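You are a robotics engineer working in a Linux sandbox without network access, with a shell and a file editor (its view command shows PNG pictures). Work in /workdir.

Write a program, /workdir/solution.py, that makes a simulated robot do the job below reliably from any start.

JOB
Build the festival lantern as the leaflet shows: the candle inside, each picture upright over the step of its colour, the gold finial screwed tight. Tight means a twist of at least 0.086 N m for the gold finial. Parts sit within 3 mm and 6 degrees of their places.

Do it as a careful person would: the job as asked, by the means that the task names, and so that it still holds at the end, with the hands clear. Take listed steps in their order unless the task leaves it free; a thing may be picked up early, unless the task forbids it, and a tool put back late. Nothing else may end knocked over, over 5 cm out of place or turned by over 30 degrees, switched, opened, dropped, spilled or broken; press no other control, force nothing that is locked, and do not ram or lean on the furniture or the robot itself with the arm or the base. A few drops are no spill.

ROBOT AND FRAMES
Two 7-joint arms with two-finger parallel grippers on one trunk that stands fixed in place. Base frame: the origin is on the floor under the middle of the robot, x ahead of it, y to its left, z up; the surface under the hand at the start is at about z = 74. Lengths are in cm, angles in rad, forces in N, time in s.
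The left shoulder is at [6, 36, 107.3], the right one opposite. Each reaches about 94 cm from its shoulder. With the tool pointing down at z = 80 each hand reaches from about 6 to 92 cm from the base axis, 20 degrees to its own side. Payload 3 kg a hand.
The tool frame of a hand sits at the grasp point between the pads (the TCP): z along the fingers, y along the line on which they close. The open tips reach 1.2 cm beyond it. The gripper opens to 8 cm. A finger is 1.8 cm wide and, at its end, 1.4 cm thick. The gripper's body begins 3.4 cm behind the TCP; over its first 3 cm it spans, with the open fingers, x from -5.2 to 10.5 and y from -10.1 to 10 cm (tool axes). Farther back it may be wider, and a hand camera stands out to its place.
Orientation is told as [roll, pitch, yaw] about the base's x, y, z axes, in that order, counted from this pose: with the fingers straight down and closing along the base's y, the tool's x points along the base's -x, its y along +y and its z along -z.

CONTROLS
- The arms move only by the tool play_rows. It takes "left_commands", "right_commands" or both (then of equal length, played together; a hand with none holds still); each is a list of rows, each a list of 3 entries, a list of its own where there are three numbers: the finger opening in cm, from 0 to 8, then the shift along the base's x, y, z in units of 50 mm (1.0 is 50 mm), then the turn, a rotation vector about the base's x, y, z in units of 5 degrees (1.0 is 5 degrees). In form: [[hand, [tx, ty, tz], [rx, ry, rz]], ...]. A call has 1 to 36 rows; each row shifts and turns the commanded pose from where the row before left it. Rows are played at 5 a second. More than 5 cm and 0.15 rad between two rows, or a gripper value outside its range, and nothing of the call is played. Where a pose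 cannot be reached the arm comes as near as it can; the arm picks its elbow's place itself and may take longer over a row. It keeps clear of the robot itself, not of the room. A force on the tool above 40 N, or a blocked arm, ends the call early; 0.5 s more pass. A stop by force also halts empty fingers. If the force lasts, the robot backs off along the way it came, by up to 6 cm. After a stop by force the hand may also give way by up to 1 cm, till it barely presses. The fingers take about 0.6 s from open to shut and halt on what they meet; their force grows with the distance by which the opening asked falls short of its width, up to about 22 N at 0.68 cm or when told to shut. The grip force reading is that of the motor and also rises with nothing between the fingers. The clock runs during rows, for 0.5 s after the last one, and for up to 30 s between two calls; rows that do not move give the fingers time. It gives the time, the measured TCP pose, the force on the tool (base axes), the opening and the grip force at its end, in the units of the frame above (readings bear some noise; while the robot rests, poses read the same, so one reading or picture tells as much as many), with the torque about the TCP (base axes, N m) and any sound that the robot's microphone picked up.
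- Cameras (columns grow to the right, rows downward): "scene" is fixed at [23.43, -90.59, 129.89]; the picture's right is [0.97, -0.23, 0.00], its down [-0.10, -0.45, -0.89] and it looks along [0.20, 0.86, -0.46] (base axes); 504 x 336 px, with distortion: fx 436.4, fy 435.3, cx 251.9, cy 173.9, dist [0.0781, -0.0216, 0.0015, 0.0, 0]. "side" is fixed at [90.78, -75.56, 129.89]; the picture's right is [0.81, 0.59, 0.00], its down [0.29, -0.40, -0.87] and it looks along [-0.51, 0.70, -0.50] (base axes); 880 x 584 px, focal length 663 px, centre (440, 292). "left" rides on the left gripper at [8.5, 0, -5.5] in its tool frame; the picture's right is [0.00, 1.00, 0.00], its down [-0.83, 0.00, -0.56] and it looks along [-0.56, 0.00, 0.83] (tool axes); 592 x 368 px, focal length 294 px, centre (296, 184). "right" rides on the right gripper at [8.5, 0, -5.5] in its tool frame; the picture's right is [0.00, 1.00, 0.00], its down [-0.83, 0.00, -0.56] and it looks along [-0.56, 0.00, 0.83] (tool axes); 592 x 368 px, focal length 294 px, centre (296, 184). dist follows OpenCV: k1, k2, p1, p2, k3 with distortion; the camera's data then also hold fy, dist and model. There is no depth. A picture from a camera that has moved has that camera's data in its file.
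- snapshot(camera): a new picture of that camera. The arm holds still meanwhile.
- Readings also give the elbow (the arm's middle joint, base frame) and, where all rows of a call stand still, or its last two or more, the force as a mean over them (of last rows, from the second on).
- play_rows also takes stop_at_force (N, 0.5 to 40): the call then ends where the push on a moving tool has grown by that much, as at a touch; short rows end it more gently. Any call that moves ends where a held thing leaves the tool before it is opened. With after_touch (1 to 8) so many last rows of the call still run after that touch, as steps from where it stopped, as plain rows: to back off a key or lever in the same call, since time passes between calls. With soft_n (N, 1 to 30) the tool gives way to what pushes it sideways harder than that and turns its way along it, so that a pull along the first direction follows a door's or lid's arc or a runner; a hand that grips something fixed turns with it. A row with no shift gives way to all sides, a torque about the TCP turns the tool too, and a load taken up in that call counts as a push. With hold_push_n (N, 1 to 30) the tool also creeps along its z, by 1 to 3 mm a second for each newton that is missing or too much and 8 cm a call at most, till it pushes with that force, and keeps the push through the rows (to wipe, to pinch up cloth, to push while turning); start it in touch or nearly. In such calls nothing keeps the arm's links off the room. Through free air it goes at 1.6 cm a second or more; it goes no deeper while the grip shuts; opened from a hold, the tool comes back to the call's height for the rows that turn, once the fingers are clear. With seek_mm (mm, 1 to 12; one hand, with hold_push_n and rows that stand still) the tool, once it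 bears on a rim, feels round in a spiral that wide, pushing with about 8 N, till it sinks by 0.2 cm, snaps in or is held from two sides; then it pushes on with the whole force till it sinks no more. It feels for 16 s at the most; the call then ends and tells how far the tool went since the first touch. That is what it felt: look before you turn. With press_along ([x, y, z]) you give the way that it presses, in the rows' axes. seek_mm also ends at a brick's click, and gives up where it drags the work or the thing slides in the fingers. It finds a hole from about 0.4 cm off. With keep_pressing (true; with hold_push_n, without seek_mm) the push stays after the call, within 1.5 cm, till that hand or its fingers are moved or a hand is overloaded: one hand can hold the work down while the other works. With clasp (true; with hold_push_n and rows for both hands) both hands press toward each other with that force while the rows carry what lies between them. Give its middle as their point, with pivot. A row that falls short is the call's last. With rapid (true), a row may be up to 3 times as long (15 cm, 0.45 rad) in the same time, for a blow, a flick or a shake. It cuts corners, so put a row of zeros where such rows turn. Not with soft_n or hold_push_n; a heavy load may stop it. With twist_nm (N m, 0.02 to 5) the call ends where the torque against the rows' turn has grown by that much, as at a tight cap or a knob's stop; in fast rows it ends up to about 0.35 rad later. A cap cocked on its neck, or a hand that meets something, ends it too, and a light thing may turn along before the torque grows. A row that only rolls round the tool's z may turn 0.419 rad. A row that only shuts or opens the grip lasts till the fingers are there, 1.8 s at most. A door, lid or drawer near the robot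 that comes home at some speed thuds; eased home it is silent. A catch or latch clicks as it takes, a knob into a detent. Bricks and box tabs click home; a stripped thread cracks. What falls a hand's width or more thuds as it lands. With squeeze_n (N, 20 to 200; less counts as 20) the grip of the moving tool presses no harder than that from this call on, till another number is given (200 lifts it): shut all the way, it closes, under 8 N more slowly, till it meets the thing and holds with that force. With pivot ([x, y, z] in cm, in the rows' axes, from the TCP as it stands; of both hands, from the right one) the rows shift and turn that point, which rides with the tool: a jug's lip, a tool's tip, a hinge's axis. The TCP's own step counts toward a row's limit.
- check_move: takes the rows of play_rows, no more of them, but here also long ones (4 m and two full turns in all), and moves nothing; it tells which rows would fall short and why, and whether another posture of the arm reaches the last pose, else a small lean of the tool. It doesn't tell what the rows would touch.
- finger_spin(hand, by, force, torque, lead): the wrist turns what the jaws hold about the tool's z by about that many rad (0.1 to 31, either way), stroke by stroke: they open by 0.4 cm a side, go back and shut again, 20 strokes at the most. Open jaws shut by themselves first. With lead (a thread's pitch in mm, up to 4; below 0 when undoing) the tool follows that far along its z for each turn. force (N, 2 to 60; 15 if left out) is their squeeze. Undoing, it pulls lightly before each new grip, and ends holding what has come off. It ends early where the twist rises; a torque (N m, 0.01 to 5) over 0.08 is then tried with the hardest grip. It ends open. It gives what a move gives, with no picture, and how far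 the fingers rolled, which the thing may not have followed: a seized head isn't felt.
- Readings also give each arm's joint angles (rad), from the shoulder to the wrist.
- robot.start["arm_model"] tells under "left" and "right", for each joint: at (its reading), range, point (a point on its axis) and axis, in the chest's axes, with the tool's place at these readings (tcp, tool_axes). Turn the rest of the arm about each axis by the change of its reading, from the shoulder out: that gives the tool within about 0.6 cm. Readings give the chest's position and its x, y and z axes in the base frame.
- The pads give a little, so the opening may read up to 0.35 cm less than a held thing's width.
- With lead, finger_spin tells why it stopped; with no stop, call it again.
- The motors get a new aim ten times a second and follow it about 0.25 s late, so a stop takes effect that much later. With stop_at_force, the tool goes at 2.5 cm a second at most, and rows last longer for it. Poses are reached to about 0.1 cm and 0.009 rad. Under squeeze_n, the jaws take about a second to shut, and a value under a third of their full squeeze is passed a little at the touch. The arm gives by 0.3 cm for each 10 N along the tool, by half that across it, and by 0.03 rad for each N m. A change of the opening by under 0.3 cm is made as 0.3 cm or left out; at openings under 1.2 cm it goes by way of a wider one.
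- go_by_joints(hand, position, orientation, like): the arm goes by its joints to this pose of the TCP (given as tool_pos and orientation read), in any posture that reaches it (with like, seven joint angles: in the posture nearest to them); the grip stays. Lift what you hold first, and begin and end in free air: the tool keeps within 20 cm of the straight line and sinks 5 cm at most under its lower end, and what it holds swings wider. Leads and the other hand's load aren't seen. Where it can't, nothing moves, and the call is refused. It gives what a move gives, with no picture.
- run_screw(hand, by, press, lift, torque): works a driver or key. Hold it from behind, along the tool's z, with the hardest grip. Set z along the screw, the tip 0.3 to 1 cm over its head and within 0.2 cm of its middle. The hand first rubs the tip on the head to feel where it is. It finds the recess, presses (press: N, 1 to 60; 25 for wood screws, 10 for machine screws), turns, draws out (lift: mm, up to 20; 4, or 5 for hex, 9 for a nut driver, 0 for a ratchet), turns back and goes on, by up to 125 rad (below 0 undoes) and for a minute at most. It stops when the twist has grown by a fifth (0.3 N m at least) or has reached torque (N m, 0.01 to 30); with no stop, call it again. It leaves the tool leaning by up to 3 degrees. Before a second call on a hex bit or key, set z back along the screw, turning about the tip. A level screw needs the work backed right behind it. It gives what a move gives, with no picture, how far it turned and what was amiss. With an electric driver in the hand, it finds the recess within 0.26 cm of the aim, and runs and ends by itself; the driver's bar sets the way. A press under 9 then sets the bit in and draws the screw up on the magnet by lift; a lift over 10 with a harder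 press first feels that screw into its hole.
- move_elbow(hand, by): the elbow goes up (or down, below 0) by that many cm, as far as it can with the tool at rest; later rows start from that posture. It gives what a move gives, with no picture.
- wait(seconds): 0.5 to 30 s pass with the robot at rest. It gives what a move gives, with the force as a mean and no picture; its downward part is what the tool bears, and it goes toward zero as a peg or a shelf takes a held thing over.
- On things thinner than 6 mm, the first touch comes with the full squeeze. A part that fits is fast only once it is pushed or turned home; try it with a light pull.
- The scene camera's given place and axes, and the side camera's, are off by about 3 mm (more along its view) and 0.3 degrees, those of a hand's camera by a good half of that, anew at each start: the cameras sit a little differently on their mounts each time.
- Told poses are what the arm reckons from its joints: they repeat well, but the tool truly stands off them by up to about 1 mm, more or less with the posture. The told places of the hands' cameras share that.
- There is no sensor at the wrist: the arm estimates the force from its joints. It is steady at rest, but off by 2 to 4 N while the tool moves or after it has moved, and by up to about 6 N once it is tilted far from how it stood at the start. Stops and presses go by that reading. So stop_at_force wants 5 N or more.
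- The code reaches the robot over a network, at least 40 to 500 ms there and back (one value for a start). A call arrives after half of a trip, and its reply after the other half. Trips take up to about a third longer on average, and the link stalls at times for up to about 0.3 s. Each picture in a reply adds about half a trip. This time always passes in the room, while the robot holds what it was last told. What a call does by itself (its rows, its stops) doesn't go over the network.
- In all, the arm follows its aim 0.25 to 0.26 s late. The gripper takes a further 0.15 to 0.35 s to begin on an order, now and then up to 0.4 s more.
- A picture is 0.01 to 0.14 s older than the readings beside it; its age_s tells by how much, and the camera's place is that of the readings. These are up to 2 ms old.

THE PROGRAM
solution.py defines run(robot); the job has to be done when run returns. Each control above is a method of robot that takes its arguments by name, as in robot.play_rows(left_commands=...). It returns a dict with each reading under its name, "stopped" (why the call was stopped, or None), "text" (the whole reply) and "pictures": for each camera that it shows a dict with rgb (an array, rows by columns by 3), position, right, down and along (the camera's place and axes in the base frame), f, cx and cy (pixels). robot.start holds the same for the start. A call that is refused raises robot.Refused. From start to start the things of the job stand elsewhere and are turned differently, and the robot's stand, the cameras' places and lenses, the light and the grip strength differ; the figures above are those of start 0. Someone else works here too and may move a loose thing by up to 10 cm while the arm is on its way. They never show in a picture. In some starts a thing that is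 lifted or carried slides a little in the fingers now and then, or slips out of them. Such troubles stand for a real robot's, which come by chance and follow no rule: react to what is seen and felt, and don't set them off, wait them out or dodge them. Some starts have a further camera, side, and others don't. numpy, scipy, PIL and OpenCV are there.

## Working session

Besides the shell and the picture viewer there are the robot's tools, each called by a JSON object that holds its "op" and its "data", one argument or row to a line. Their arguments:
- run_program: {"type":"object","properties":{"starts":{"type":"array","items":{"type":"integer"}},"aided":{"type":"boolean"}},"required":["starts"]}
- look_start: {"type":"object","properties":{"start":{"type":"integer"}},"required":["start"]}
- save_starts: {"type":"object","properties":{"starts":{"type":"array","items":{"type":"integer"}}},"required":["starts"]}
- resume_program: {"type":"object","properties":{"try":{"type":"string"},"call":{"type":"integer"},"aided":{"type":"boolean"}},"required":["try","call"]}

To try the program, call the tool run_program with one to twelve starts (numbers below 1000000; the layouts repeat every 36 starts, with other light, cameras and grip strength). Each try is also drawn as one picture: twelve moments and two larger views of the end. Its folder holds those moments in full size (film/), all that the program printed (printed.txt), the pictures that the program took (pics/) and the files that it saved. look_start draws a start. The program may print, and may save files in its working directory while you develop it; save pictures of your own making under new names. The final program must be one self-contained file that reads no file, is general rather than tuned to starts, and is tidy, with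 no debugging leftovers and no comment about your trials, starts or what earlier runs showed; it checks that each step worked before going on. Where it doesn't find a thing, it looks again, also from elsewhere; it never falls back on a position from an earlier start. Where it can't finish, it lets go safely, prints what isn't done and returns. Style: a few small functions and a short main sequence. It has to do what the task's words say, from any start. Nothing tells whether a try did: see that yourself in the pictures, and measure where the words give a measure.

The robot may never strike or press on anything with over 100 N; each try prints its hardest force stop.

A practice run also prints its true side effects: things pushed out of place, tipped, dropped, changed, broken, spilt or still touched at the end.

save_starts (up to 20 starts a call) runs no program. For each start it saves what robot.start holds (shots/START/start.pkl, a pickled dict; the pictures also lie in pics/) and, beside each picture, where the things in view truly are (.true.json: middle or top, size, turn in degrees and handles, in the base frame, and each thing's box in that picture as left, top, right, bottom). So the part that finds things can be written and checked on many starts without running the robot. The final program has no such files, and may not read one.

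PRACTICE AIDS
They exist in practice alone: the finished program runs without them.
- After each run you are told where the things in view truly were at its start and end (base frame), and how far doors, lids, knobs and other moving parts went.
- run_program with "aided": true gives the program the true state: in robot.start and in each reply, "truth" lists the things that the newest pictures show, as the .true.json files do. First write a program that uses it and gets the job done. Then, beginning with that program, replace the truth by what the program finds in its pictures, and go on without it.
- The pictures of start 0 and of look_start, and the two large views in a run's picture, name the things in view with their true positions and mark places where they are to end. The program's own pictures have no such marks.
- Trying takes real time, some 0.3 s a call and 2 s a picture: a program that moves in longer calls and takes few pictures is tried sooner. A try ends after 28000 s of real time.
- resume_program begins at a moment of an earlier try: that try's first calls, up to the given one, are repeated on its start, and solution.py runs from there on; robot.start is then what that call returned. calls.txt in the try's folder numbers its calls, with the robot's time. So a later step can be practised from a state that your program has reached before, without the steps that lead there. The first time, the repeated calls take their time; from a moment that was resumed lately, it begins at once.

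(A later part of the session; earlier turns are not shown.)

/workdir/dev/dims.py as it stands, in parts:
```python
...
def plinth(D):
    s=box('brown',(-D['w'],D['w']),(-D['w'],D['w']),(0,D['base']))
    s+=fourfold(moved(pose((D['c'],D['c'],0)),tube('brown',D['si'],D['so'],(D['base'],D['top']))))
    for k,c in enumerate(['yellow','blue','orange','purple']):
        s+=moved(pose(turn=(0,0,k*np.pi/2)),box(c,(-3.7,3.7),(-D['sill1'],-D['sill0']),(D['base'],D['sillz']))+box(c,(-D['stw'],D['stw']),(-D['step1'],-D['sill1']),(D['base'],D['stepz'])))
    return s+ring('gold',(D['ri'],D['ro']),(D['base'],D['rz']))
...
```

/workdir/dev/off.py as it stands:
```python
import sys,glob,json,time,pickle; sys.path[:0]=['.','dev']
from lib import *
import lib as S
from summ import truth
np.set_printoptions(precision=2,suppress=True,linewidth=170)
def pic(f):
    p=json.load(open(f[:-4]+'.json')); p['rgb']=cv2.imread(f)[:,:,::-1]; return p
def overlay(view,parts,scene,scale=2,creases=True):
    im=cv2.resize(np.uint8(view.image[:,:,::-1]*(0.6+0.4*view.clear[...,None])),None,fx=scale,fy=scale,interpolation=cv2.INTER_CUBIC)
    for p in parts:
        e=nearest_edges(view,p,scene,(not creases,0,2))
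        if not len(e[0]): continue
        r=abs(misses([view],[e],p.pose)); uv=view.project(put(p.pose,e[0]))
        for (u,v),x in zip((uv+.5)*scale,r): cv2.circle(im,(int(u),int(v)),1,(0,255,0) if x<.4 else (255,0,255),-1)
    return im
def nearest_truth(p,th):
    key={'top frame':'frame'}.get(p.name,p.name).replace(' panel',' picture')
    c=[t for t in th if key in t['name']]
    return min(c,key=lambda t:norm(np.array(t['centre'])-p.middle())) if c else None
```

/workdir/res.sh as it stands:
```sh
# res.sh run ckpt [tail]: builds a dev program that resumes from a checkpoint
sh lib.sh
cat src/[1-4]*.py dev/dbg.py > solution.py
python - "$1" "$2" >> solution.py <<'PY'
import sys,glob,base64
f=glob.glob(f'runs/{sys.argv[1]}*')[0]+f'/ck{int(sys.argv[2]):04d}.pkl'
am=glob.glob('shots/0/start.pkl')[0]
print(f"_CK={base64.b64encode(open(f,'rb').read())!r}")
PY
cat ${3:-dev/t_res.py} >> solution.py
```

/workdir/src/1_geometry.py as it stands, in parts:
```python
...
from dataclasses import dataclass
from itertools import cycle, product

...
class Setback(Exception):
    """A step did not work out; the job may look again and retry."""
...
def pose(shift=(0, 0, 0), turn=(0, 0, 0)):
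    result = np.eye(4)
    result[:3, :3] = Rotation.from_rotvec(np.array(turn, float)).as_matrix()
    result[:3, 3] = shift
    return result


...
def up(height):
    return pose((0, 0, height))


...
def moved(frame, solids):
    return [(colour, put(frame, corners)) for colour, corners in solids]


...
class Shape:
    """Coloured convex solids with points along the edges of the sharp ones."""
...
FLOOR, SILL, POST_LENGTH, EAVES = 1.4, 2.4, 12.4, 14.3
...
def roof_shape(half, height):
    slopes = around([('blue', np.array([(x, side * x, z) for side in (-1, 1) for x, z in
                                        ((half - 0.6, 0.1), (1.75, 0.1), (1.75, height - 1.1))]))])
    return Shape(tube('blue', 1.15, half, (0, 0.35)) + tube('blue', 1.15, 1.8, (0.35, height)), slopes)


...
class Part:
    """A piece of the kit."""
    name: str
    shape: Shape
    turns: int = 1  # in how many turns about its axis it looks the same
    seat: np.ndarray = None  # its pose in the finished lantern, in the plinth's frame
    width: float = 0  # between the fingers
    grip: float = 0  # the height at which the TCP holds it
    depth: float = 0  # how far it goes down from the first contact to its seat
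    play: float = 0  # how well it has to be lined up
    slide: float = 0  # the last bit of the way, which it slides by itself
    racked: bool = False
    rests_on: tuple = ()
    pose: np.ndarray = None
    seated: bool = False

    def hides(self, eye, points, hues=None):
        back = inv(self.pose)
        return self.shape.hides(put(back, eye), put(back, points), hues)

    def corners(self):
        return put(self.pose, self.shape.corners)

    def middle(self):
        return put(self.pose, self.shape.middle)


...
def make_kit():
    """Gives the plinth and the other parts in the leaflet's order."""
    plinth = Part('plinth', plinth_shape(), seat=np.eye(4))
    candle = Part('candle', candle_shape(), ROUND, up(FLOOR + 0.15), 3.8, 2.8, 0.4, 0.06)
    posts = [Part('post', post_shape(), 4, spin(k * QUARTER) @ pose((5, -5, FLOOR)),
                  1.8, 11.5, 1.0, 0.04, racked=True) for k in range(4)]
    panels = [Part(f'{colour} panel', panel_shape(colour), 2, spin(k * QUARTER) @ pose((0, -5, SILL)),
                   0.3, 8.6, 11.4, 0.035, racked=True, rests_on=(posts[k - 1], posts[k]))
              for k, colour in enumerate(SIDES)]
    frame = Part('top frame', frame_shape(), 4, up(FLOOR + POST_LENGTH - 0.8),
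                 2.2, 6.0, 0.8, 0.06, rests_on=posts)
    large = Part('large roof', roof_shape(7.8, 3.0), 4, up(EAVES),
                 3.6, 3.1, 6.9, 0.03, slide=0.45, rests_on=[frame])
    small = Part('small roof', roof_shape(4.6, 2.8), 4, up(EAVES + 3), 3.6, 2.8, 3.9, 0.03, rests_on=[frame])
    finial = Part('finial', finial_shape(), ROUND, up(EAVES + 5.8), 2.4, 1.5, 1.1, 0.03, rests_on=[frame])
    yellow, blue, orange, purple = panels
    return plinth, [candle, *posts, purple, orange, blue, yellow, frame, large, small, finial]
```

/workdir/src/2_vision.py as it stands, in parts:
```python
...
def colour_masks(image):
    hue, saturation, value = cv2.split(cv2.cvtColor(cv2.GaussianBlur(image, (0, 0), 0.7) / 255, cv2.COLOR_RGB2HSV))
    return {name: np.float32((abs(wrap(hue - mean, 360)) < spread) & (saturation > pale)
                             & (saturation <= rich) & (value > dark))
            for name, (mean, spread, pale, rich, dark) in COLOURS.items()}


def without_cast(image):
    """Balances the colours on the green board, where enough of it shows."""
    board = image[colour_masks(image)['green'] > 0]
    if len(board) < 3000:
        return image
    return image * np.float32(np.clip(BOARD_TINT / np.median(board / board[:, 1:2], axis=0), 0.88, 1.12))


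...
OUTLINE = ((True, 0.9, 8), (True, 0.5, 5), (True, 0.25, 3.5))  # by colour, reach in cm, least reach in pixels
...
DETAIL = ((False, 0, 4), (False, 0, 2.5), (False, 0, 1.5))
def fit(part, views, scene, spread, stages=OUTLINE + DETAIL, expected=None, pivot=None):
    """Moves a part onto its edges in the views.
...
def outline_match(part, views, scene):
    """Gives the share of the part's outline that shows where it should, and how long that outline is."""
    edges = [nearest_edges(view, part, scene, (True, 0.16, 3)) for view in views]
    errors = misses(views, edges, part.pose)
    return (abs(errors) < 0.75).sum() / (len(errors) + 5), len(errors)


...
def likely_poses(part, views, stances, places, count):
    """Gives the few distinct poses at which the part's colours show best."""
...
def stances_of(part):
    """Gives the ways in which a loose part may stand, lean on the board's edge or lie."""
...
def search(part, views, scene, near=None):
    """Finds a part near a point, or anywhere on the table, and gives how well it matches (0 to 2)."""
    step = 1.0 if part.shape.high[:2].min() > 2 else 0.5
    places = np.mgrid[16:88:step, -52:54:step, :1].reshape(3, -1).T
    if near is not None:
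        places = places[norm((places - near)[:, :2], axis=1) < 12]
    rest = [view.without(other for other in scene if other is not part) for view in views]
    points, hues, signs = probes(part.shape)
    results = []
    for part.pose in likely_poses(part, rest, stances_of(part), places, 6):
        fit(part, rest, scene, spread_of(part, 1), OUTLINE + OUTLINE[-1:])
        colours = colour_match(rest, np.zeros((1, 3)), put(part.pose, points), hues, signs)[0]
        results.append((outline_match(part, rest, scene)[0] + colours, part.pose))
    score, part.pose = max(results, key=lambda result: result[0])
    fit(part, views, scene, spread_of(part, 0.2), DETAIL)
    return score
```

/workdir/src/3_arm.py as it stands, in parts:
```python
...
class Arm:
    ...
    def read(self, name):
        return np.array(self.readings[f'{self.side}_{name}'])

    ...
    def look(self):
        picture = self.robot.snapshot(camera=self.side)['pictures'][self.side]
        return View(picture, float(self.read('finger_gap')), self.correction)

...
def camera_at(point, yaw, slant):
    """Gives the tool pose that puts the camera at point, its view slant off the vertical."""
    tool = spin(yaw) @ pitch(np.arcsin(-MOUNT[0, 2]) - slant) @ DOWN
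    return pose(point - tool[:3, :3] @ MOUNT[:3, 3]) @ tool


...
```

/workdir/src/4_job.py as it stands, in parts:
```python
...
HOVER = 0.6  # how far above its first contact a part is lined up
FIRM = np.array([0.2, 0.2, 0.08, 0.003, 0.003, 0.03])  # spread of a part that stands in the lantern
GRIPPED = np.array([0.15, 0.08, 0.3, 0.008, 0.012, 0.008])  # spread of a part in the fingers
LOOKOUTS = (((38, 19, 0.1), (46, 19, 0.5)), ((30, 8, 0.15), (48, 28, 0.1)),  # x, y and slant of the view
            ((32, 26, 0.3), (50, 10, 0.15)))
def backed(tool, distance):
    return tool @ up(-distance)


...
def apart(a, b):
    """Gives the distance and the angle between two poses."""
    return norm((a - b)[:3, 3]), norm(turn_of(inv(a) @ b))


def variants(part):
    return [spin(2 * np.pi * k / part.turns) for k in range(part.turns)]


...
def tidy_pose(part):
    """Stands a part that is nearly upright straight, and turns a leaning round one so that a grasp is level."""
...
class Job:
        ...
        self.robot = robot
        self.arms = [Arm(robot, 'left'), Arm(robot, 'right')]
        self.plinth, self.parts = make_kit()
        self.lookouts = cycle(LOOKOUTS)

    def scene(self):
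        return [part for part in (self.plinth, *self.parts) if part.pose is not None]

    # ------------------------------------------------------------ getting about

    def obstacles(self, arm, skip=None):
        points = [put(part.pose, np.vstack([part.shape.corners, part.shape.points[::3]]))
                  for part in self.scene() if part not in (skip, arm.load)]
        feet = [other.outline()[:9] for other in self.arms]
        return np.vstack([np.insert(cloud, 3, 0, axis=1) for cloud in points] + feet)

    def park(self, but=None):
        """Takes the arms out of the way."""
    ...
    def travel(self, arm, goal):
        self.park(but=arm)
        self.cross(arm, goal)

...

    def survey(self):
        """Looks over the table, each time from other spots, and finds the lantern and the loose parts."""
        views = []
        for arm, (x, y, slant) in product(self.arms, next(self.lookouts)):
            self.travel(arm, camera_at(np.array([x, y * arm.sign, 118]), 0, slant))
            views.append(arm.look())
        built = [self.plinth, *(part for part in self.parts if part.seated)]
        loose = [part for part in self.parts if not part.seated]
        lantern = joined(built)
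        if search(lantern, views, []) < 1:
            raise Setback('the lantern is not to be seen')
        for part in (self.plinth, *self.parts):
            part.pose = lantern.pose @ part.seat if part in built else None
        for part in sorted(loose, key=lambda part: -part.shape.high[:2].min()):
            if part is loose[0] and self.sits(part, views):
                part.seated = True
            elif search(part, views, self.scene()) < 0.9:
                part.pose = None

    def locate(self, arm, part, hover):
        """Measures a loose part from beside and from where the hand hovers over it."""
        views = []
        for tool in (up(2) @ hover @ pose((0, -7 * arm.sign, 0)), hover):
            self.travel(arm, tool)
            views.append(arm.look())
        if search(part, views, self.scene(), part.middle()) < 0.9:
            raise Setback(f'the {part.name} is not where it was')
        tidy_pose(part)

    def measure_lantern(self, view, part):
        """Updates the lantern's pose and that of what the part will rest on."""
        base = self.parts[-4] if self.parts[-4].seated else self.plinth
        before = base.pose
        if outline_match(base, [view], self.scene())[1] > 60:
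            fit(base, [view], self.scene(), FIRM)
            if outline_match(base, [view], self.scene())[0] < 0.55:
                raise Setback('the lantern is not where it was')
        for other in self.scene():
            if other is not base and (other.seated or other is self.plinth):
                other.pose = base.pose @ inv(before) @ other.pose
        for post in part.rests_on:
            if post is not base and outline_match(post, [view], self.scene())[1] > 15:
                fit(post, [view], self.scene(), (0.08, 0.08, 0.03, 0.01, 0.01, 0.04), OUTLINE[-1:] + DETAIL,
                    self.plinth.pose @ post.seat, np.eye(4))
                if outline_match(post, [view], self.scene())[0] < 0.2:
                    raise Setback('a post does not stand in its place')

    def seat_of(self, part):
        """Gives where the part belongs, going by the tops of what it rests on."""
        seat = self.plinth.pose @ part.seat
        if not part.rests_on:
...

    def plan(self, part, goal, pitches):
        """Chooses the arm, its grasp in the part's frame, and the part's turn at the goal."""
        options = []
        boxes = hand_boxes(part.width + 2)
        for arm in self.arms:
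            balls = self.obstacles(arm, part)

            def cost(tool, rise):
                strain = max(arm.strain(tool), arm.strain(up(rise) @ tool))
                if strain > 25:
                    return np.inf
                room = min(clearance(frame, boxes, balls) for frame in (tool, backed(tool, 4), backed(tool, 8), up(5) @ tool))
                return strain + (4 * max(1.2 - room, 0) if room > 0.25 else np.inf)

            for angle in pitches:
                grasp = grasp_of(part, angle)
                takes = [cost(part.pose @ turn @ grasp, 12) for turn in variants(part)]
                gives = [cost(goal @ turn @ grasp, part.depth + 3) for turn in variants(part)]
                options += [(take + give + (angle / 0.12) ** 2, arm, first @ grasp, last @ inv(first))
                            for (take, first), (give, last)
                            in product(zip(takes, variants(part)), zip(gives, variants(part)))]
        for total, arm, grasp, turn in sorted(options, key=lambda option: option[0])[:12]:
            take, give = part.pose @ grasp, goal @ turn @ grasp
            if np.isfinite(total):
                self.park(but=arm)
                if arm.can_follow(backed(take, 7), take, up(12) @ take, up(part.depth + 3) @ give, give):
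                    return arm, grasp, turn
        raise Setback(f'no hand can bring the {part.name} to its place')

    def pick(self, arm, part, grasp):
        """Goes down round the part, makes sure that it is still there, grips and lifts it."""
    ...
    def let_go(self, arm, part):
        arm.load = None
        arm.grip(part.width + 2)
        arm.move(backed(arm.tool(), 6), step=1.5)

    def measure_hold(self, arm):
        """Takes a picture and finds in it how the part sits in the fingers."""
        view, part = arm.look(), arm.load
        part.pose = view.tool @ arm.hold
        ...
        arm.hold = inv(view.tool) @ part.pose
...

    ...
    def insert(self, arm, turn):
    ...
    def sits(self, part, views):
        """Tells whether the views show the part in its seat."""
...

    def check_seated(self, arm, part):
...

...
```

{"op": "resume_program", "data": {
  "try": "014_start7",
  "call": 131,
  "aided": true
}}

```text
start 7: the program ran to its end; ended at 470 s after 187 calls; force stops 0; side effects: none; picture: runs/021_start7/film.png
truly, at the start (base frame, cm): lantern plinth middle [51.9, 3.6, 76.4], turned -89.0 degrees; battery candle middle [30.3, 15.0, 77.8], turned 27.0 degrees; lantern post middle [36.3, 35.8, 81.4], turned -89.0 degrees; lantern post middle [36.4, 29.8, 81.4], turned -89.0 degrees; lantern post middle [36.5, 23.8, 81.4], turned -89.0 degrees; lantern post middle [36.7, 17.8, 81.4], turned -89.0 degrees; yellow picture panel middle [36.2, -12.7, 80.4], turned 1.0 degrees; blue picture panel middle [36.3, -18.3, 80.4], turned 1.0 degrees; orange picture panel middle [36.4, -23.9, 80.4], turned 1.0 degrees; purple picture panel middle [36.5, -29.5, 80.4], turned 1.0 degrees; top frame middle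 [54.1, 21.4, 79.3], turned -89.0 degrees; large roof middle [58.7, -20.0, 76.7], turned -76.0 degrees; small roof middle [48.5, 39.9, 76.6], turned -74.0 degrees; gold finial middle [30.9, 2.1, 76.8], turned -39.0 degrees; lantern leaflet middle [80.3, 30.3, 87.3], turned -99.0 degrees; green craft board middle [45.9, 3.5, 75.3], turned -89.0 degrees
truly, at the end (base frame, cm): lantern plinth middle [51.9, 3.6, 76.4], turned -89.0 degrees; battery candle middle [51.9, 3.6, 79.4], turned -6.0 degrees; lantern post middle [57.0, -1.3, 82.8], turned -88.0 degrees; lantern post middle [56.8, 8.7, 82.8], turned -88.0 degrees; lantern post middle [46.8, 8.5, 82.8], turned -89.0 degrees; lantern post middle [46.9, -1.5, 82.8], turned -89.0 degrees; yellow picture panel middle [46.9, 3.6, 82.8], turned 91.0 degrees; blue picture panel middle [51.9, -1.4, 82.8], turned 1.0 degrees; orange picture panel middle [56.9, 3.7, 82.8], turned 91.0 degrees; purple picture panel middle [51.8, 8.6, 82.8], turned 1.0 degrees; top frame middle [51.9, 3.6, 92.4], turned -89.0 degrees; large roof middle [58.7, -20.0, 76.7], turned -76.0 degrees; small roof middle [48.5, 39.9, 76.6], turned -74.0 degrees; gold finial middle [30.9, 2.1, 76.8], turned -39.0 degrees; green craft board middle [45.9, 3.5, 75.3], turned -89.0 degrees
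Setback the lantern is not where it was
Setback: no hand can bring the large roof to its place.
Setback: the lantern is not to be seen.
solution.py:288: RuntimeWarning: invalid value encountered in divide
  return image * np.float32(np.clip(BOARD_TINT / np.median(board / board[:, 1:2], axis=0), 0.88, 1.12))
Setback: the lantern is not to be seen.
Setback: no hand can bring the large roof to its place.
```

```bash
cd /workdir && grep -v "fit post\|fit plinth" runs/021_start7/log.txt | cut -c1-200 | head -110
```

```text
[134] plan purple panel: right take [ 36.4 -29.4  83.7] lean 0 yaw 1 strain 3.5 give [51.9  8.7 86.2] lean 0 yaw 1 strain 1.1
   [138] search purple panel 1.48 at [ 36.454 -29.407  80.492] tilt 0.3 yaw 0.9 | err [-0.05  0.09  0.09] yaw -0.1 tilt 0.3/0
[139] plan purple panel: right take [ 36.5 -29.4  83.8] lean 0 yaw 1 strain 3.5 give [51.9  8.7 86.2] lean 0 yaw 1 strain 1.1
   [143] fit purple panel d=[ 0.019 -0.009  0.017  0.001  0.    -0.   ] out=0.85/42 det=0.83/52 | err [-0.02  0.08  0.11] yaw -0.1 tilt 0.1/0
   [145] fit purple panel d=[-0.012  0.01  -0.005  0.001  0.     0.003] out=0.81/32 det=0.71/42 | err [-0.04  0.08  0.1 ] yaw 0.1 tilt 0.1/0
[147] pick gap 0.3 force 21.8
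   [148] fit purple panel (held) d=[ 0.064  0.009  0.031  0.001 -0.001  0.   ] out=0.58/43 det=1.00/45 | err [0.02 0.01 0.12] yaw 0.4 tilt 0.4/0
   [150] fit purple panel (held) d=[-0.007  0.009 -0.031  0.002  0.002  0.   ] out=0.84/44 det=1.00/47 | err [0.04 0.01 0.08] yaw 0.3 tilt 0.6/0
[158] line_up off [-0.052 -0.006 11.933 -0.004  0.002 -0.004] f [-0.4  0.1  0.5]
[161] lower left -0.08 f [ 0.  -0.7  4. ] tq [-0.17 -0.08  0.24]
   [164] fit purple panel d=[ 0.022  0.005 -0.017  0.001 -0.    -0.002] out=0.85/34 det=1.00/38 | err [-0.    0.05  0.16] yaw 0.3 tilt 0.1/0
[164] check_seated purple panel [ 0.032  0.003 -0.02   0.001 -0.     0.005]
=== checkpoint 164 purple panel
[165] plan orange panel: right take [ 36.3 -23.8  83.8] lean 0 yaw 1 strain 2.1 give [56.9  3.8 86.3] lean 0 yaw 91 strain 0.0
   [169] search orange panel 1.66 at [ 36.39  -23.821  80.476] tilt 0.1 yaw 0.9 | err [-0.01  0.08  0.08] yaw -0.1 tilt 0.1/0
[170] plan orange panel: right take [ 36.4 -23.8  83.8] lean 0 yaw 1 strain 2.1 give [56.9  3.8 86.3] lean 0 yaw 91 strain 0.0
   [174] fit orange panel d=[-0.051  0.008  0.01   0.001  0.     0.001] out=0.88/44 det=0.80/54 | err [-0.06  0.08  0.09] yaw -0.0 tilt 0.0/0
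   [176] fit orange panel d=[-0.018 -0.008  0.006  0.002  0.     0.001] out=0.89/42 det=0.83/52 | err [-0.08  0.06  0.09] yaw 0.1 tilt 0.1/0
[178] pick gap 0.3 force 21.9
   [179] fit orange panel (held) d=[-0.029  0.014  0.096  0.002  0.006  0.   ] out=0.84/44 det=1.00/47 | err [-0.01  0.06  0.12] yaw -0.2 tilt 0.5/0
   [181] fit orange panel (held) d=[ 0.022  0.013 -0.068  0.002  0.002  0.   ] out=0.78/44 det=0.98/47 | err [0.   0.1  0.07] yaw -0.2 tilt 0.5/0
[185] line_up off [-0.007 -0.021 12.     0.004 -0.005  0.002] f [1.4 1.  0.8]
[188] lower left -0.15 f [ 2.2 -1.9  4.7] tq [0.14 0.17 0.23]
   [191] fit orange panel d=[-0.021  0.001 -0.016 -0.     0.     0.001] out=0.87/34 det=1.00/38 | err [-0.01  0.1   0.13] yaw 0.1 tilt 0.0/0
[191] check_seated orange panel [ 0.052 -0.042 -0.043 -0.     0.     0.002]
=== checkpoint 191 orange panel
[192] plan blue panel: right take [ 36.2 -18.2  83.8] lean 0 yaw 1 strain 0.9 give [52.  -1.3 86.4] lean 0 yaw 1 strain 0.8
   [196] search blue panel 1.57 at [ 36.28  -18.207  80.54 ] tilt 0.2 yaw 0.8 | err [-0.02  0.09  0.14] yaw -0.2 tilt 0.2/0
[197] plan blue panel: right take [ 36.3 -18.2  83.9] lean 0 yaw 1 strain 0.8 give [52.  -1.3 86.4] lean 0 yaw 1 strain 0.8
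   [201] fit blue panel d=[ 0.003 -0.014  0.005  0.001  0.     0.003] out=0.88/36 det=0.98/54 | err [-0.01  0.07  0.15] yaw -0.0 tilt 0.1/0
   [203] fit blue panel d=[-0.136  0.004 -0.035  0.002 -0.     0.001] out=0.87/34 det=0.79/52 | err [-0.15  0.06  0.11] yaw 0.0 tilt 0.1/0
[205] pick gap 0.3 force 22.2
   [206] fit blue panel (held) d=[0.003 0.028 0.01  0.003 0.004 0.001] out=0.89/42 det=1.00/47 | err [-0.    0.09  0.05] yaw 0.2 tilt 0.5/0
   [208] fit blue panel (held) d=[ 0.025 -0.011 -0.053 -0.001 -0.001 -0.001] out=0.87/42 det=0.98/52 | err [0.09 0.06 0.01] yaw 0.0 tilt 0.6/0
[216] line_up off [-0.057 -0.009 12.024  0.001  0.003 -0.001] f [ 1.1 -0.3 -0.8]
[219] lower left -0.15 f [0.7 0.1 4.6] tq [-0.1  -0.01  0.12]
   [222] fit blue panel d=[-0.077 -0.015 -0.045  0.006  0.003 -0.002] out=0.85/34 det=1.00/38 | err [-0.03  0.05  0.09] yaw 0.0 tilt 0.5/0
[222] check_seated blue panel [-0.118  0.018 -0.043  0.006  0.003  0.   ]
=== checkpoint 222 blue panel
[223] plan yellow panel: right take [ 36.1 -12.6  83.8] lean 0 yaw 1 strain 0.8 give [46.8  3.6 86.3] lean 0 yaw 90 strain 0.0
   [227] search yellow panel 1.66 at [ 36.184 -12.627  80.527] tilt 0.3 yaw 1.0 | err [-0.02  0.07  0.13] yaw -0.0 tilt 0.3/0
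[228] plan yellow panel: right take [ 36.2 -12.6  83.9] lean 0 yaw 1 strain 0.8 give [46.8  3.6 86.3] lean 0 yaw 90 strain 0.0
   [232] fit yellow panel d=[-0.161  0.006 -0.009  0.001 -0.001  0.002] out=0.90/46 det=0.84/56 | err [-0.18  0.07  0.12] yaw 0.1 tilt 0.1/0
[234] pick gap 0.3 force 22.3
   [235] fit yellow panel (held) d=[ 0.058  0.014  0.021  0.002 -0.     0.   ] out=0.90/44 det=1.00/47 | err [-0.09  0.1   0.23] yaw 0.2 tilt 0.5/0
   [237] fit yellow panel (held) d=[ 0.005  0.006 -0.005  0.001 -0.    -0.001] out=0.88/44 det=1.00/47 | err [-0.06  0.06  0.25] yaw 0.2 tilt 0.4/0
[249] line_up off [ 0.072  0.016 12.004 -0.004  0.003  0.003] f [ 1.3 -1.6 -0.6]
[252] lower left 0.02 f [ 2.4 -0.4  9.1] tq [-0.05  0.14  0.13]
[255] check_seated SETBACK the lantern is not where it was
[255] install SETBACK the lantern is not where it was
Setback the lantern is not where it was
   [265] search lantern 1.23 at [51.788  3.712 82.163] tilt 0.1 yaw -89.1 | err [-0.11  0.11  5.76] yaw -0.1 tilt 0.1/0
   [265] search large roof 1.65 at [ 58.649 -19.863  76.624] tilt 0.2 yaw 13.9 | err [-0.05  0.14 -0.08] yaw -0.1 tilt 0.2/0
   [265] search top frame 1.55 at [53.958 21.447 79.278] tilt 0.2 yaw 0.7 | err [-0.14  0.05 -0.02] yaw -0.3 tilt 0.2/0
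   [265] search small roof 1.45 at [48.375 39.884 76.516] tilt 0.3 yaw 106.2 | err [-0.12 -0.02 -0.08] yaw 0.2 tilt 0.3/0
   [265] search finial 1.74 at [30.874  2.215 76.919] tilt 1.8 yaw 49.5 | err [-0.03  0.12  0.12] yaw -1.5 tilt 1.8/0
   [265] fit yellow panel d=[-0.034  0.023 -0.014 -0.006 -0.009 -0.008] out=0.82/166 det=0.99/209 | err [-0.06  0.11  0.11] yaw -0.5 tilt 0.6/0
=== checkpoint 265 survey
[267] plan top frame: left take [54.  21.5 81.2] lean 0 yaw -89 strain 0.0 give [51.8  3.7 94.3] lean 0 yaw -89 strain 0.0
   [273] search top frame 1.67 at [54.099 21.44  79.159] tilt 0.2 yaw 1.0 | err [-0.    0.04 -0.14] yaw -0.0 tilt 0.2/0
[274] plan top frame: left take [54.1 21.4 81.1] lean 0 yaw -89 strain 0.0 give [52.   3.6 94.1] lean 0 yaw -89 strain 0.0
   [278] fit top frame d=[ 0.028  0.003  0.05  -0.     0.003 -0.002] out=0.91/107 det=0.77/191 | err [ 0.04  0.05 -0.09] yaw -0.1 tilt 0.2/0
[280] pick gap 2.21 force 21.7
   [281] fit top frame (held) d=[ 0.005  0.03   0.128  0.002  0.    -0.002] out=0.93/98 det=0.75/174 | err [ 0.03 -0.04 -0.1 ] yaw 0.2 tilt 0.4/0
   [283] fit top frame (held) d=[-0.012 -0.01  -0.042  0.002  0.004 -0.001] out=0.93/91 det=0.75/174 | err [ 0.07 -0.05 -0.08] yaw 0.1 tilt 0.7/0
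[285] line_up off [-0.     0.035  1.374 -0.     0.001 -0.006] f [-0.2 -0.1 -1.5]
[286] lower left 0.10 f [ 0.4 -0.3  4.5] tq [-0.07  0.34  0.09]
   [289] fit top frame d=[ 0.033  0.026  0.087 -0.002 -0.002 -0.009] out=0.92/116 det=0.83/237 | err [ 0.06  0.01 -0.15] yaw -0.3 tilt 0.2/0
[289] check_seated top frame [ 0.026 -0.017  0.089 -0.002 -0.002 -0.004]
=== checkpoint 289 top frame
[289] plan SETBACK no hand can bring the large roof to its place
[289] install SETBACK no hand can bring the large roof to its place
Setback: no hand can bring the large roof to its place.
   [298] search lantern 0.92 at [51.83   3.664 85.887] tilt 0.2 yaw 91.1 | err [ 5.03 -4.84  3.09] yaw 0.1 tilt 0.2/0
[298] survey SETBACK the lantern is not to be seen
Setback: the lantern is not to be seen.
   [308] search lantern 0.98 at [51.843  3.674 85.825] tilt 0.3 yaw -89.1 | err [ 5.04 -4.83  3.02] yaw -0.1 tilt 0.3/0
[308] survey SETBACK the lantern is not to be seen
Setback: the lantern is not to be seen.
   [318] search lantern 1.21 at [51.827  3.696 85.865] tilt 0.3 yaw -89.1 | err [ 5.03 -4.8   3.06] yaw -0.1 tilt 0.3/0
   [318] fit large roof d=[-0.084  0.027 -0.042  0.003  0.003  0.039] out=0.01/413 det=0.22/984 | err [-6.83 23.79 14.37] yaw -10.8 tilt 0.1/0
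   [318] search large roof 1.62 at [ 58.652 -19.873  76.62 ] tilt 0.1 yaw 14.0 | err [-0.05  0.13 -0.08] yaw -0.0 tilt 0.1/0
   [318] search small roof 1.47 at [48.399 39.909 76.48 ] tilt 0.3 yaw 106.1 | err [-0.1   0.01 -0.12] yaw 0.1 tilt 0.3/0
   [318] search finial 1.75 at [30.875  2.213 76.871] tilt 0.8 yaw 130.3 | err [-0.03  0.11  0.07] yaw -10.7 tilt 0.8/0
=== checkpoint 318 survey
[318] plan SETBACK no hand can bring the large roof to its place
[318] install SETBACK no hand can bring the large roof to its place
Setback: no hand can bring the large roof to its place.
```

View /workdir/runs/021_start7/film.png

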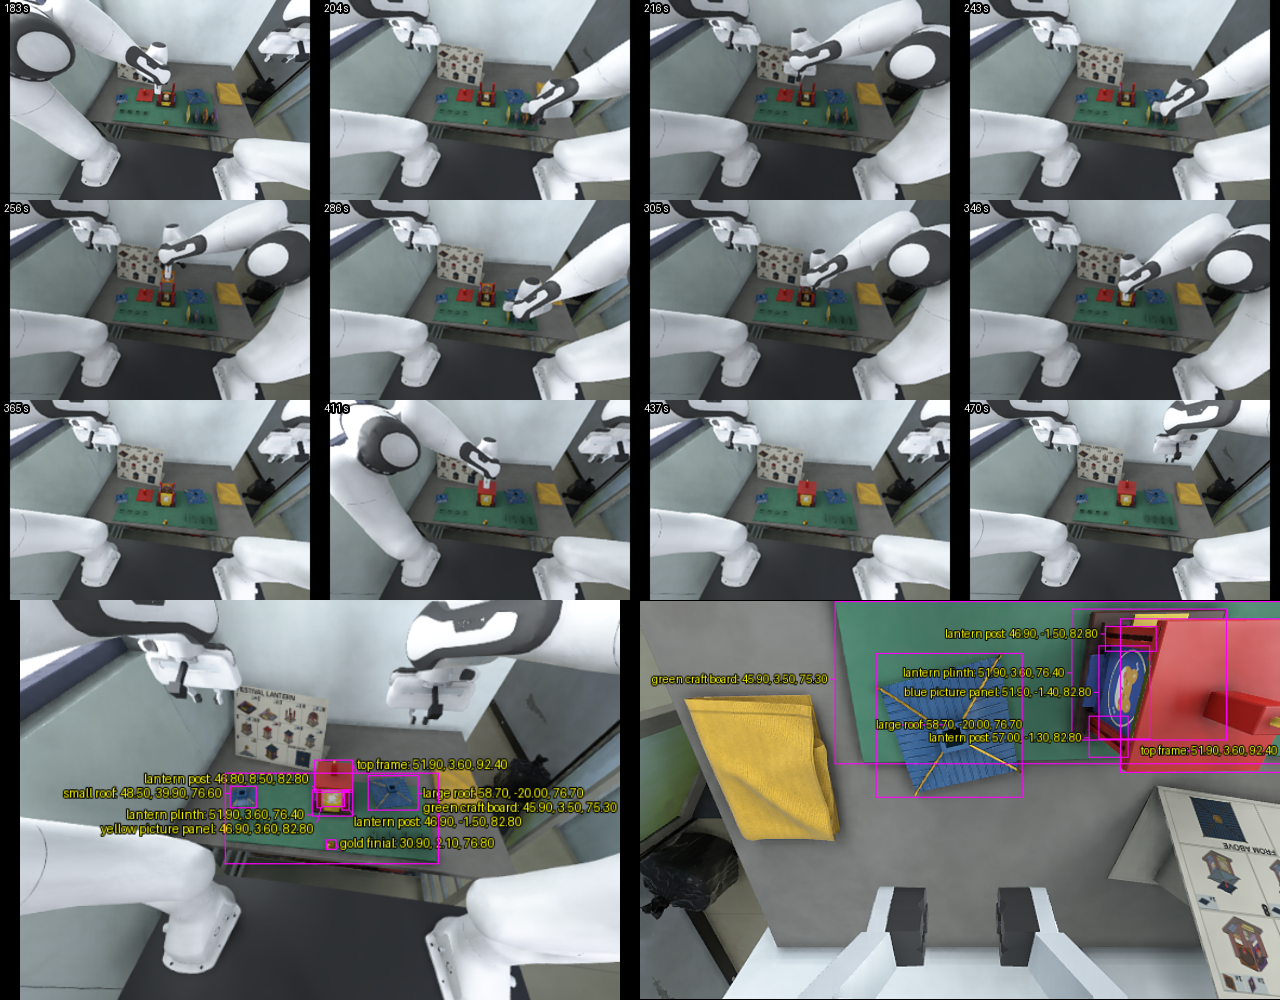

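```bash
cd /workdir && grep "\[2[3-5][0-9]\] fit p[ol]\|\[28[0-9]\] fit p[ol]\|\[27[0-9]\] fit p[ol]" runs/021_start7/log.txt | cut -c1-170; python dev/sh.py 021 2 1184 255:0:a 222:0:a 269:0:a 283:0:a
```

```text
   [237] fit plinth d=[ 0.019 -0.018  0.036 -0.001  0.001  0.001] out=0.79/218 det=0.81/489 | err [-0.05  0.05  0.13] yaw 0.1 tilt 0.3/0
   [237] fit post d=[-0.028  0.027 -0.001  0.003  0.005 -0.   ] out=0.87/40 det=0.83/193 | err [-0.05  0.    0.15] yaw 0.1 tilt 0.3/0
   [237] fit post d=[-0.028  0.032 -0.024  0.003 -0.    -0.028] out=0.68/89 det=0.84/209 | err [-0.    0.09  0.13] yaw -1.5 tilt 0.1/0
   [239] fit plinth d=[-0.021 -0.021 -0.033  0.001 -0.001 -0.   ] out=0.80/218 det=0.78/455 | err [-0.08  0.07  0.1 ] yaw 0.1 tilt 0.2/0
   [239] fit post d=[-0.041 -0.    -0.     0.004  0.    -0.006] out=0.43/42 det=0.79/72 | err [-0.04  0.06  0.11] yaw -0.3 tilt 0.4/0
   [239] fit post d=[ 0.043 -0.018  0.015 -0.004 -0.     0.02 ] out=0.70/88 det=0.96/112 | err [-0.03  0.08  0.11] yaw -0.4 tilt 0.1/0
   [241] fit plinth d=[-0.011  0.025 -0.032 -0.001  0.     0.001] out=0.82/211 det=0.75/444 | err [-0.05  0.09  0.07] yaw 0.1 tilt 0.2/0
   [241] fit post d=[ 0.002 -0.038  0.002 -0.002  0.    -0.012] out=0.43/42 det=0.78/74 | err [-0.02  0.09  0.09] yaw -0.9 tilt 0.3/0
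   [241] fit post d=[-0.012 -0.024 -0.002 -0.     0.     0.008] out=0.84/74 det=0.90/97 | err [-0.02  0.1   0.08] yaw 0.1 tilt 0.2/0
   [255] fit plinth d=[ 0.012  0.018  0.042  0.001  0.    -0.001] out=0.54/136 det=0.75/362 | err [-0.03  0.07  0.11] yaw 0.0 tilt 0.2/0
   [283] fit post d=[-0.029 -0.019  0.012  0.005 -0.001  0.01 ] out=0.58/21 det=0.91/70 | err [ 0.15  0.02 -0.09] yaw 0.4 tilt 0.6/0
   [283] fit post d=[ 0.055  0.021  0.027  0.001 -0.003  0.002] out=0.58/21 det=0.91/70 | err [ 0.03  0.01 -0.07] yaw 0.4 tilt 0.4/0
   [285] fit post d=[ 0.018 -0.02   0.     0.001 -0.001 -0.002] out=0.58/19 det=0.89/66 | err [ 0.17  0.03 -0.09] yaw 0.3 tilt 0.7/0
   [285] fit post d=[-0.005  0.    -0.    -0.001  0.005 -0.009] out=0.48/18 det=0.98/62 | err [ 0.    0.   -0.07] yaw -0.1 tilt 0.5/0
   [289] fit post d=[-0.017  0.052 -0.    -0.007  0.006 -0.003] out=0.48/16 det=0.86/42 | err [ 0.08  0.05 -0.09] yaw 0.1 tilt 0.1/0
```

View /workdir/dev/a.png

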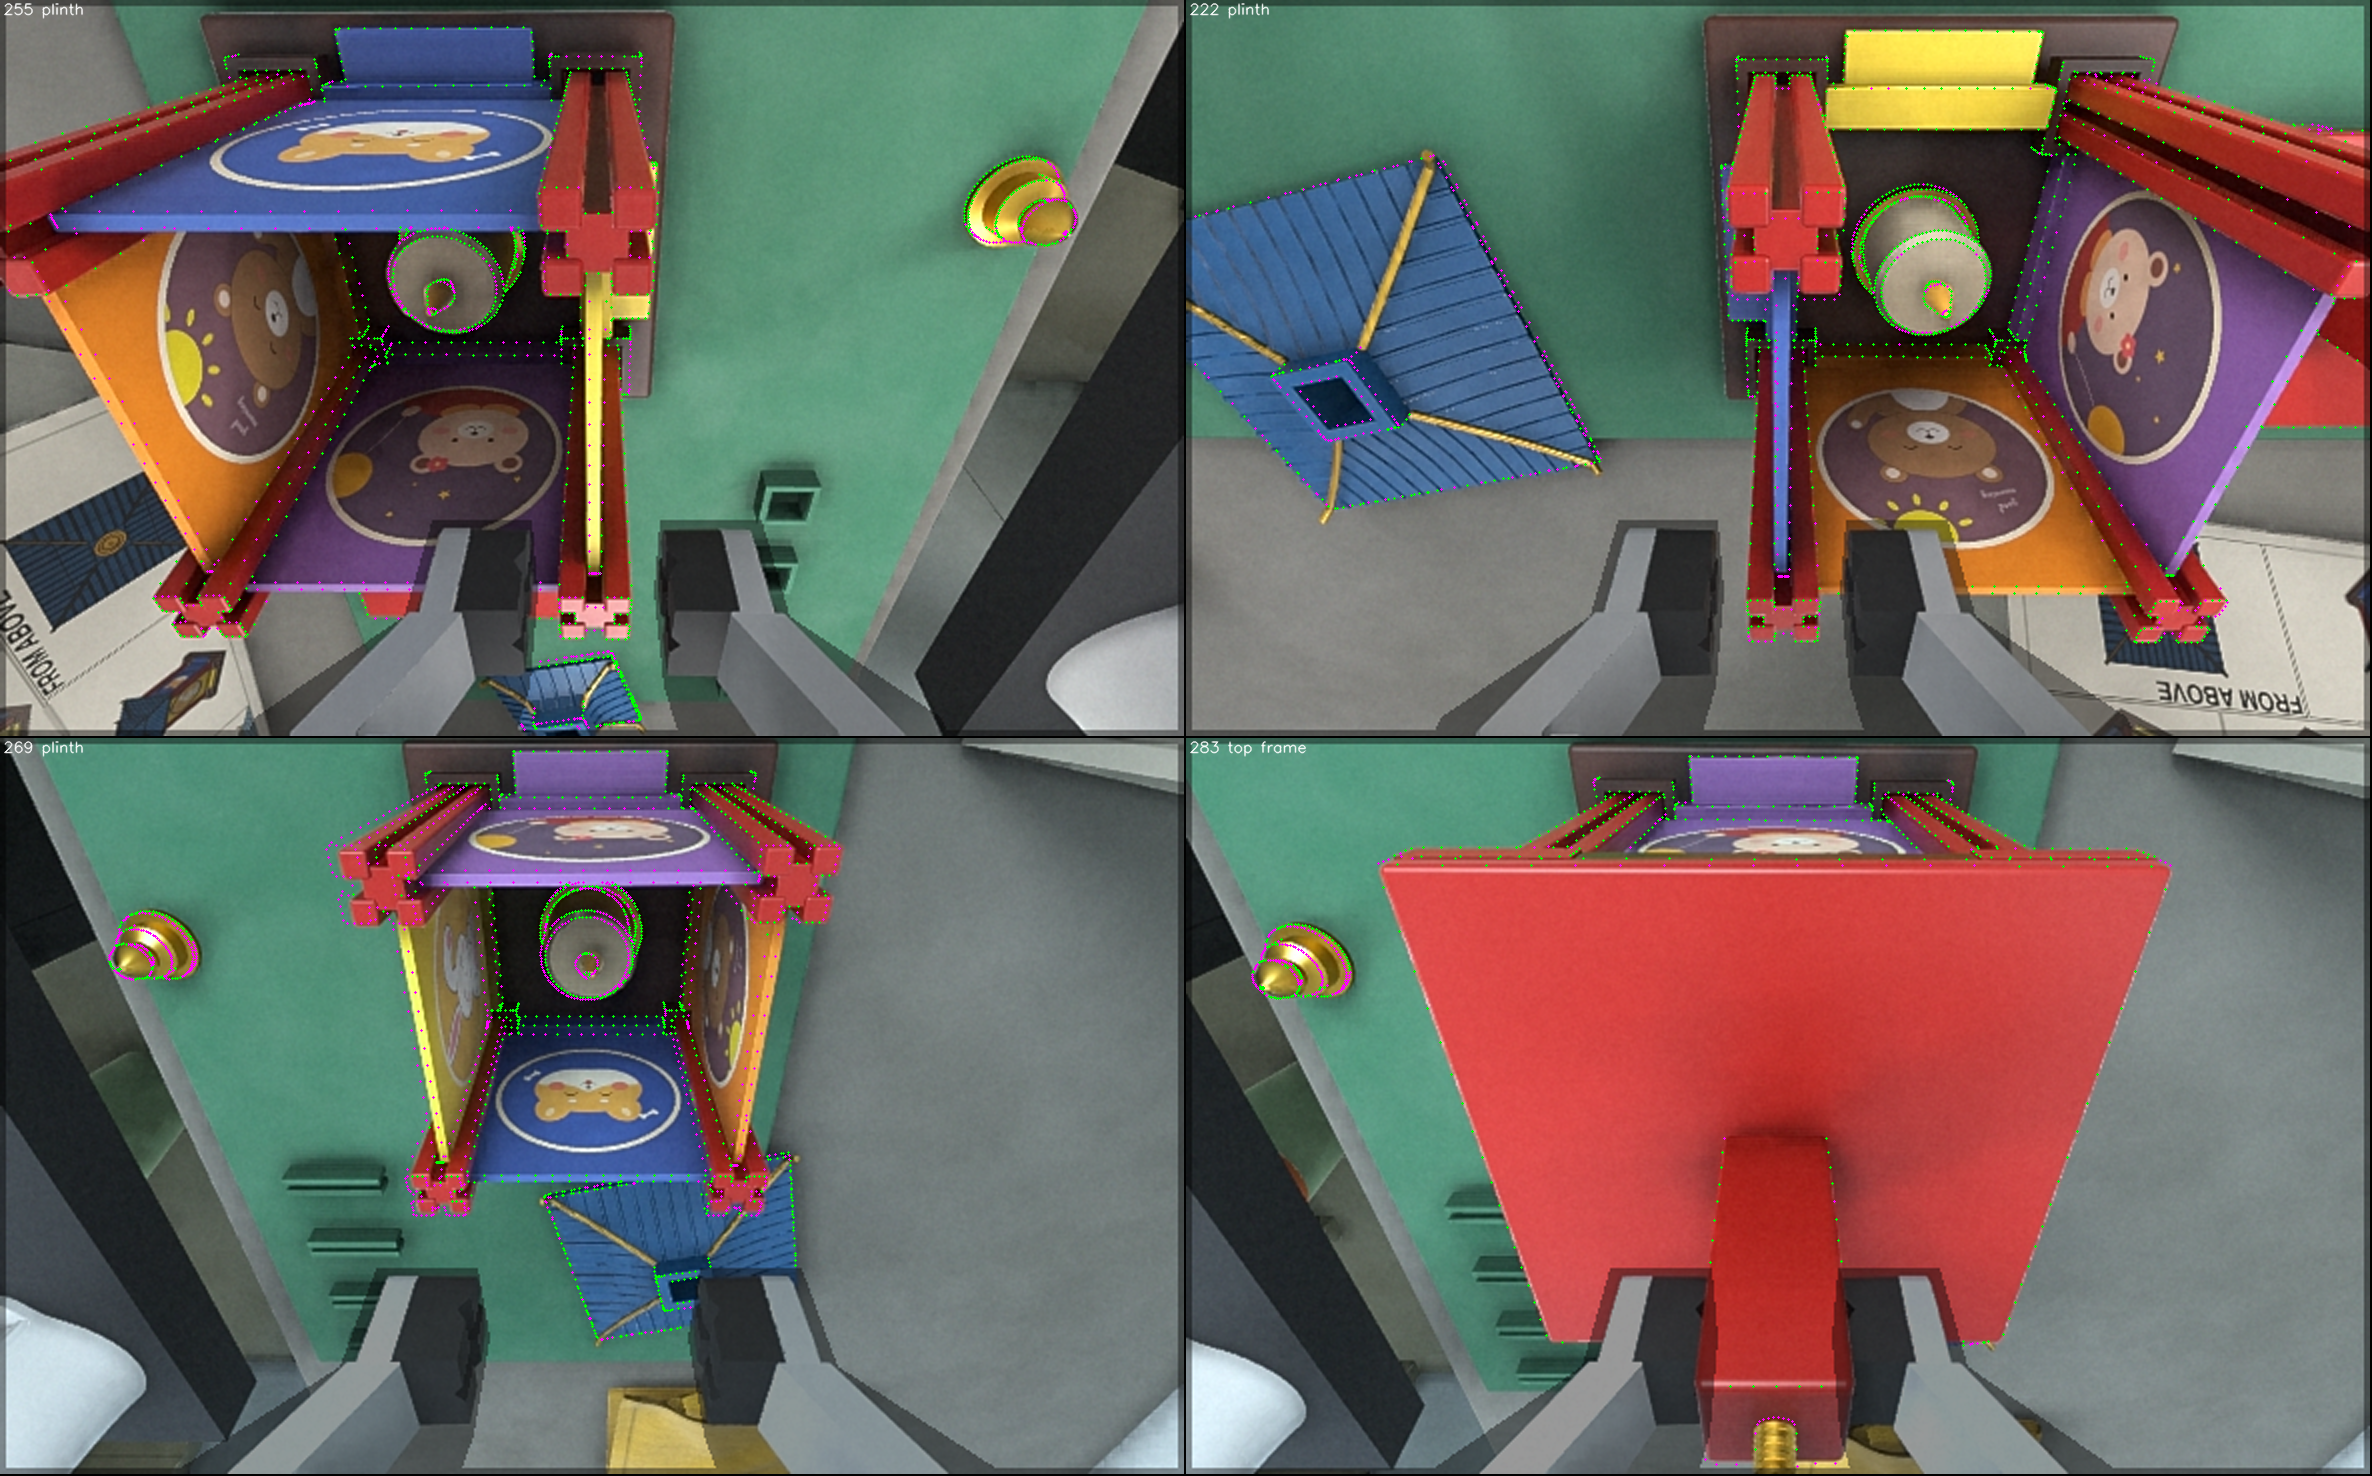

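```bash
cd /workdir && cat > dev/ed.py <<'E'
def sub(f,a,b):
    f={'g':'src/1_geometry.py','v':'src/2_vision.py','a':'src/3_arm.py','j':'src/4_job.py','d':'dev/dbg.py'}.get(f,f)
    s=open(f).read(); assert s.count(a)==1,(s.count(a),a); open(f,'w').write(s.replace(a,b))
def func(f,name,new):
    import re
    f={'g':'src/1_geometry.py','v':'src/2_vision.py','a':'src/3_arm.py','j':'src/4_job.py','d':'dev/dbg.py'}.get(f,f)
    L=open(f).read().split('\n'); i=[k for k,l in enumerate(L) if re.match(rf'\s*def {name}\(',l)]; assert len(i)==1,(name,i); i=i[0]
    ind=len(L[i])-len(L[i].lstrip()); j=i+1
    while j<len(L) and (not L[j].strip() or len(L[j])-len(L[j].lstrip())>ind): j+=1
    while not L[j-1].strip(): j-=1
    L[i:j]=new.strip('\n').split('\n') if new.strip() else []
    open(f,'w').write('\n'.join(L))
E
python - <<'E'
import sys; sys.path.insert(0,'dev')
from ed import *
sub('g','from itertools import','from functools import cache\nfrom itertools import')
func('g','joined','''
@cache
def joined(*parts):
    """Gives the shape that these parts make when they are in their seats."""
    return Shape(sum((moved(part.seat, part.shape.sharp) for part in parts), []),
                 sum((moved(part.seat, part.shape.rounded) for part in parts), []))
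''')
sub('v','''    board = image[colour_masks(image)['green'] > 0]
''','''    board = image[colour_masks(image)['green'] > 0] + 1
''')
sub('v','''    results = []
    for part.pose in likely_poses(part, rest, stances_of(part), places, 6):''','''    results, known = [], [] if part.pose is None else [part.pose]
    for part.pose in known + likely_poses(part, rest, stances_of(part), places, 6):''')
sub('j','''    # ------------------------------------------------------------ getting about
''','''    def built(self):
        return [self.plinth, *(part for part in self.parts if part.seated)]

    def lantern(self):
        return Part('lantern', joined(*self.built()), pose=self.plinth.pose)

    # ------------------------------------------------------------ getting about
''')
func('j','survey','''
    def survey(self):
        """Looks over the table, each time from other spots, and finds the lantern and the loose parts."""
        views = []
        for arm, (x, y, slant) in product(self.arms, next(self.lookouts)):
            self.travel(arm, camera_at(np.array([x, y * arm.sign, 118]), 0, slant))
            views.append(arm.look())
        lantern, loose = self.lantern(), [part for part in self.parts if not part.seated]
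        if search(lantern, views, []) < 0.85:
            raise Setback('the lantern is not to be seen')
        for part in (self.plinth, *self.parts):
            part.pose = None if part in loose else lantern.pose @ part.seat
        for part in sorted(loose, key=lambda part: -part.shape.high[:2].min()):
            if part is loose[0] and self.sits(part, views):
                part.seated = True
                continue
            part.pose = None
            if search(part, views, self.scene()) < 0.9:
                part.pose = None
''')
func('j','locate','''
    def locate(self, arm, part, hover):
        """Measures a loose part from beside and from where the hand hovers; tells if it lies as was thought."""
        views, before = [], part.pose
        for tool in (up(2) @ hover @ pose((0, -7 * arm.sign, 0)), hover):
            self.travel(arm, tool)
            views.append(arm.look())
        if search(part, views, self.scene(), part.middle()) < 0.9:
            raise Setback(f'the {part.name} is not where it was')
        tidy_pose(part)
        part.pose = min((part.pose @ turn for turn in variants(part)), key=lambda frame: apart(frame, before)[1])
        distance, angle = apart(part.pose, before)
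        return distance < 0.8 and angle < 0.3
''')
func('j','measure_lantern','''
    def measure_lantern(self, view, part):
        """Makes sure that the lantern is still there, and updates its pose and that of what the part rests on."""
        lantern, built = self.lantern(), self.built()
        rest = [other for other in self.scene() if other not in built]
        fit(lantern, [view], rest, FIRM)
        share, length = outline_match(lantern, [view], rest)
        if share < 0.5 and length > 40:
            raise Setback('the lantern is not where it was')
        if part.covers and any(arm.load for arm in self.arms):
            return
        change = lantern.pose @ inv(self.plinth.pose)
        for other in built:
            other.pose = change @ other.pose
        for other in part.rests_on:
            spread = LEANING if other.name == 'post' else FIRM
            if outline_match(other, [view], self.scene())[1] > 15:
                fit(other, [view], self.scene(), spread, OUTLINE[-2:] + DETAIL, lantern.pose @ other.seat, np.eye(4))
                if outline_match(other, [view], self.scene())[0] < 0.2:
                    raise Setback(f'a {other.name} is out of its place')
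''')
sub('j','''GRIPPED = np''','''LEANING = np.array([0.08, 0.08, 0.03, 0.01, 0.01, 0.04])  # spread of a post about its foot
GRIPPED = np''')
sub('g','''    racked: bool = False
''','''    racked: bool = False
    covers: bool = False  # in the fingers it hides its seat from the camera
''')
sub('g',"2.2, 6.0, 0.8, 0.06, rests_on=posts)","2.2, 6.0, 0.8, 0.06, covers=True, rests_on=posts)")
sub('g',"slide=0.45, rests_on","slide=0.45, covers=True, rests_on")
sub('g',"""    small = Part('small roof', roof_shape(4.6, 2.8), 4, up(EAVES + 3), 3.6, 2.8, 3.9, 0.03, rests_on=[frame])""","""    small = Part('small roof', roof_shape(4.6, 2.8), 4, up(EAVES + 3),
                 3.6, 2.8, 3.9, 0.03, covers=True, rests_on=[frame])""")
func('j','install','''
    def approach(self, part):
        """Plans how to fit a part and brings the hand over it."""
        for _ in range(3):
            arm, grasp, turn = self.plan(part, up(part.slide + 0.2) @ self.seat_of(part))
            if part.covers:
                self.travel(arm, up(part.depth + HOVER) @ self.seat_of(part) @ turn @ grasp)
                self.measure_lantern(arm.look(), part)
            if self.locate(arm, part, backed(part.pose @ grasp, 7)):
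                return arm, grasp, turn
        raise Setback(f'the {part.name} does not stay put')

    def install(self, part):
        if part.pose is None:
            raise Setback(f'the {part.name} is not to be seen')
        arm, grasp, turn = self.approach(part)
        self.pick(arm, part, grasp)
        self.measure_hold(arm)
        self.insert(arm, turn)
        self.let_go(arm, part)
        self.check_seated(arm, part)
''')
sub('j','def plan(self, part, goal, pitches):','def plan(self, part, goal):')
sub('j','for angle in pitches:','for angle in PITCHES:')
sub('j','LOOKOUTS =','PITCHES = (0, -0.13, 0.13, -0.26, 0.26, -0.42, 0.42)  # of the hand against the part\'s axis\nLOOKOUTS =')
E
sh res.sh 021 289
```

```text
(no output)
```

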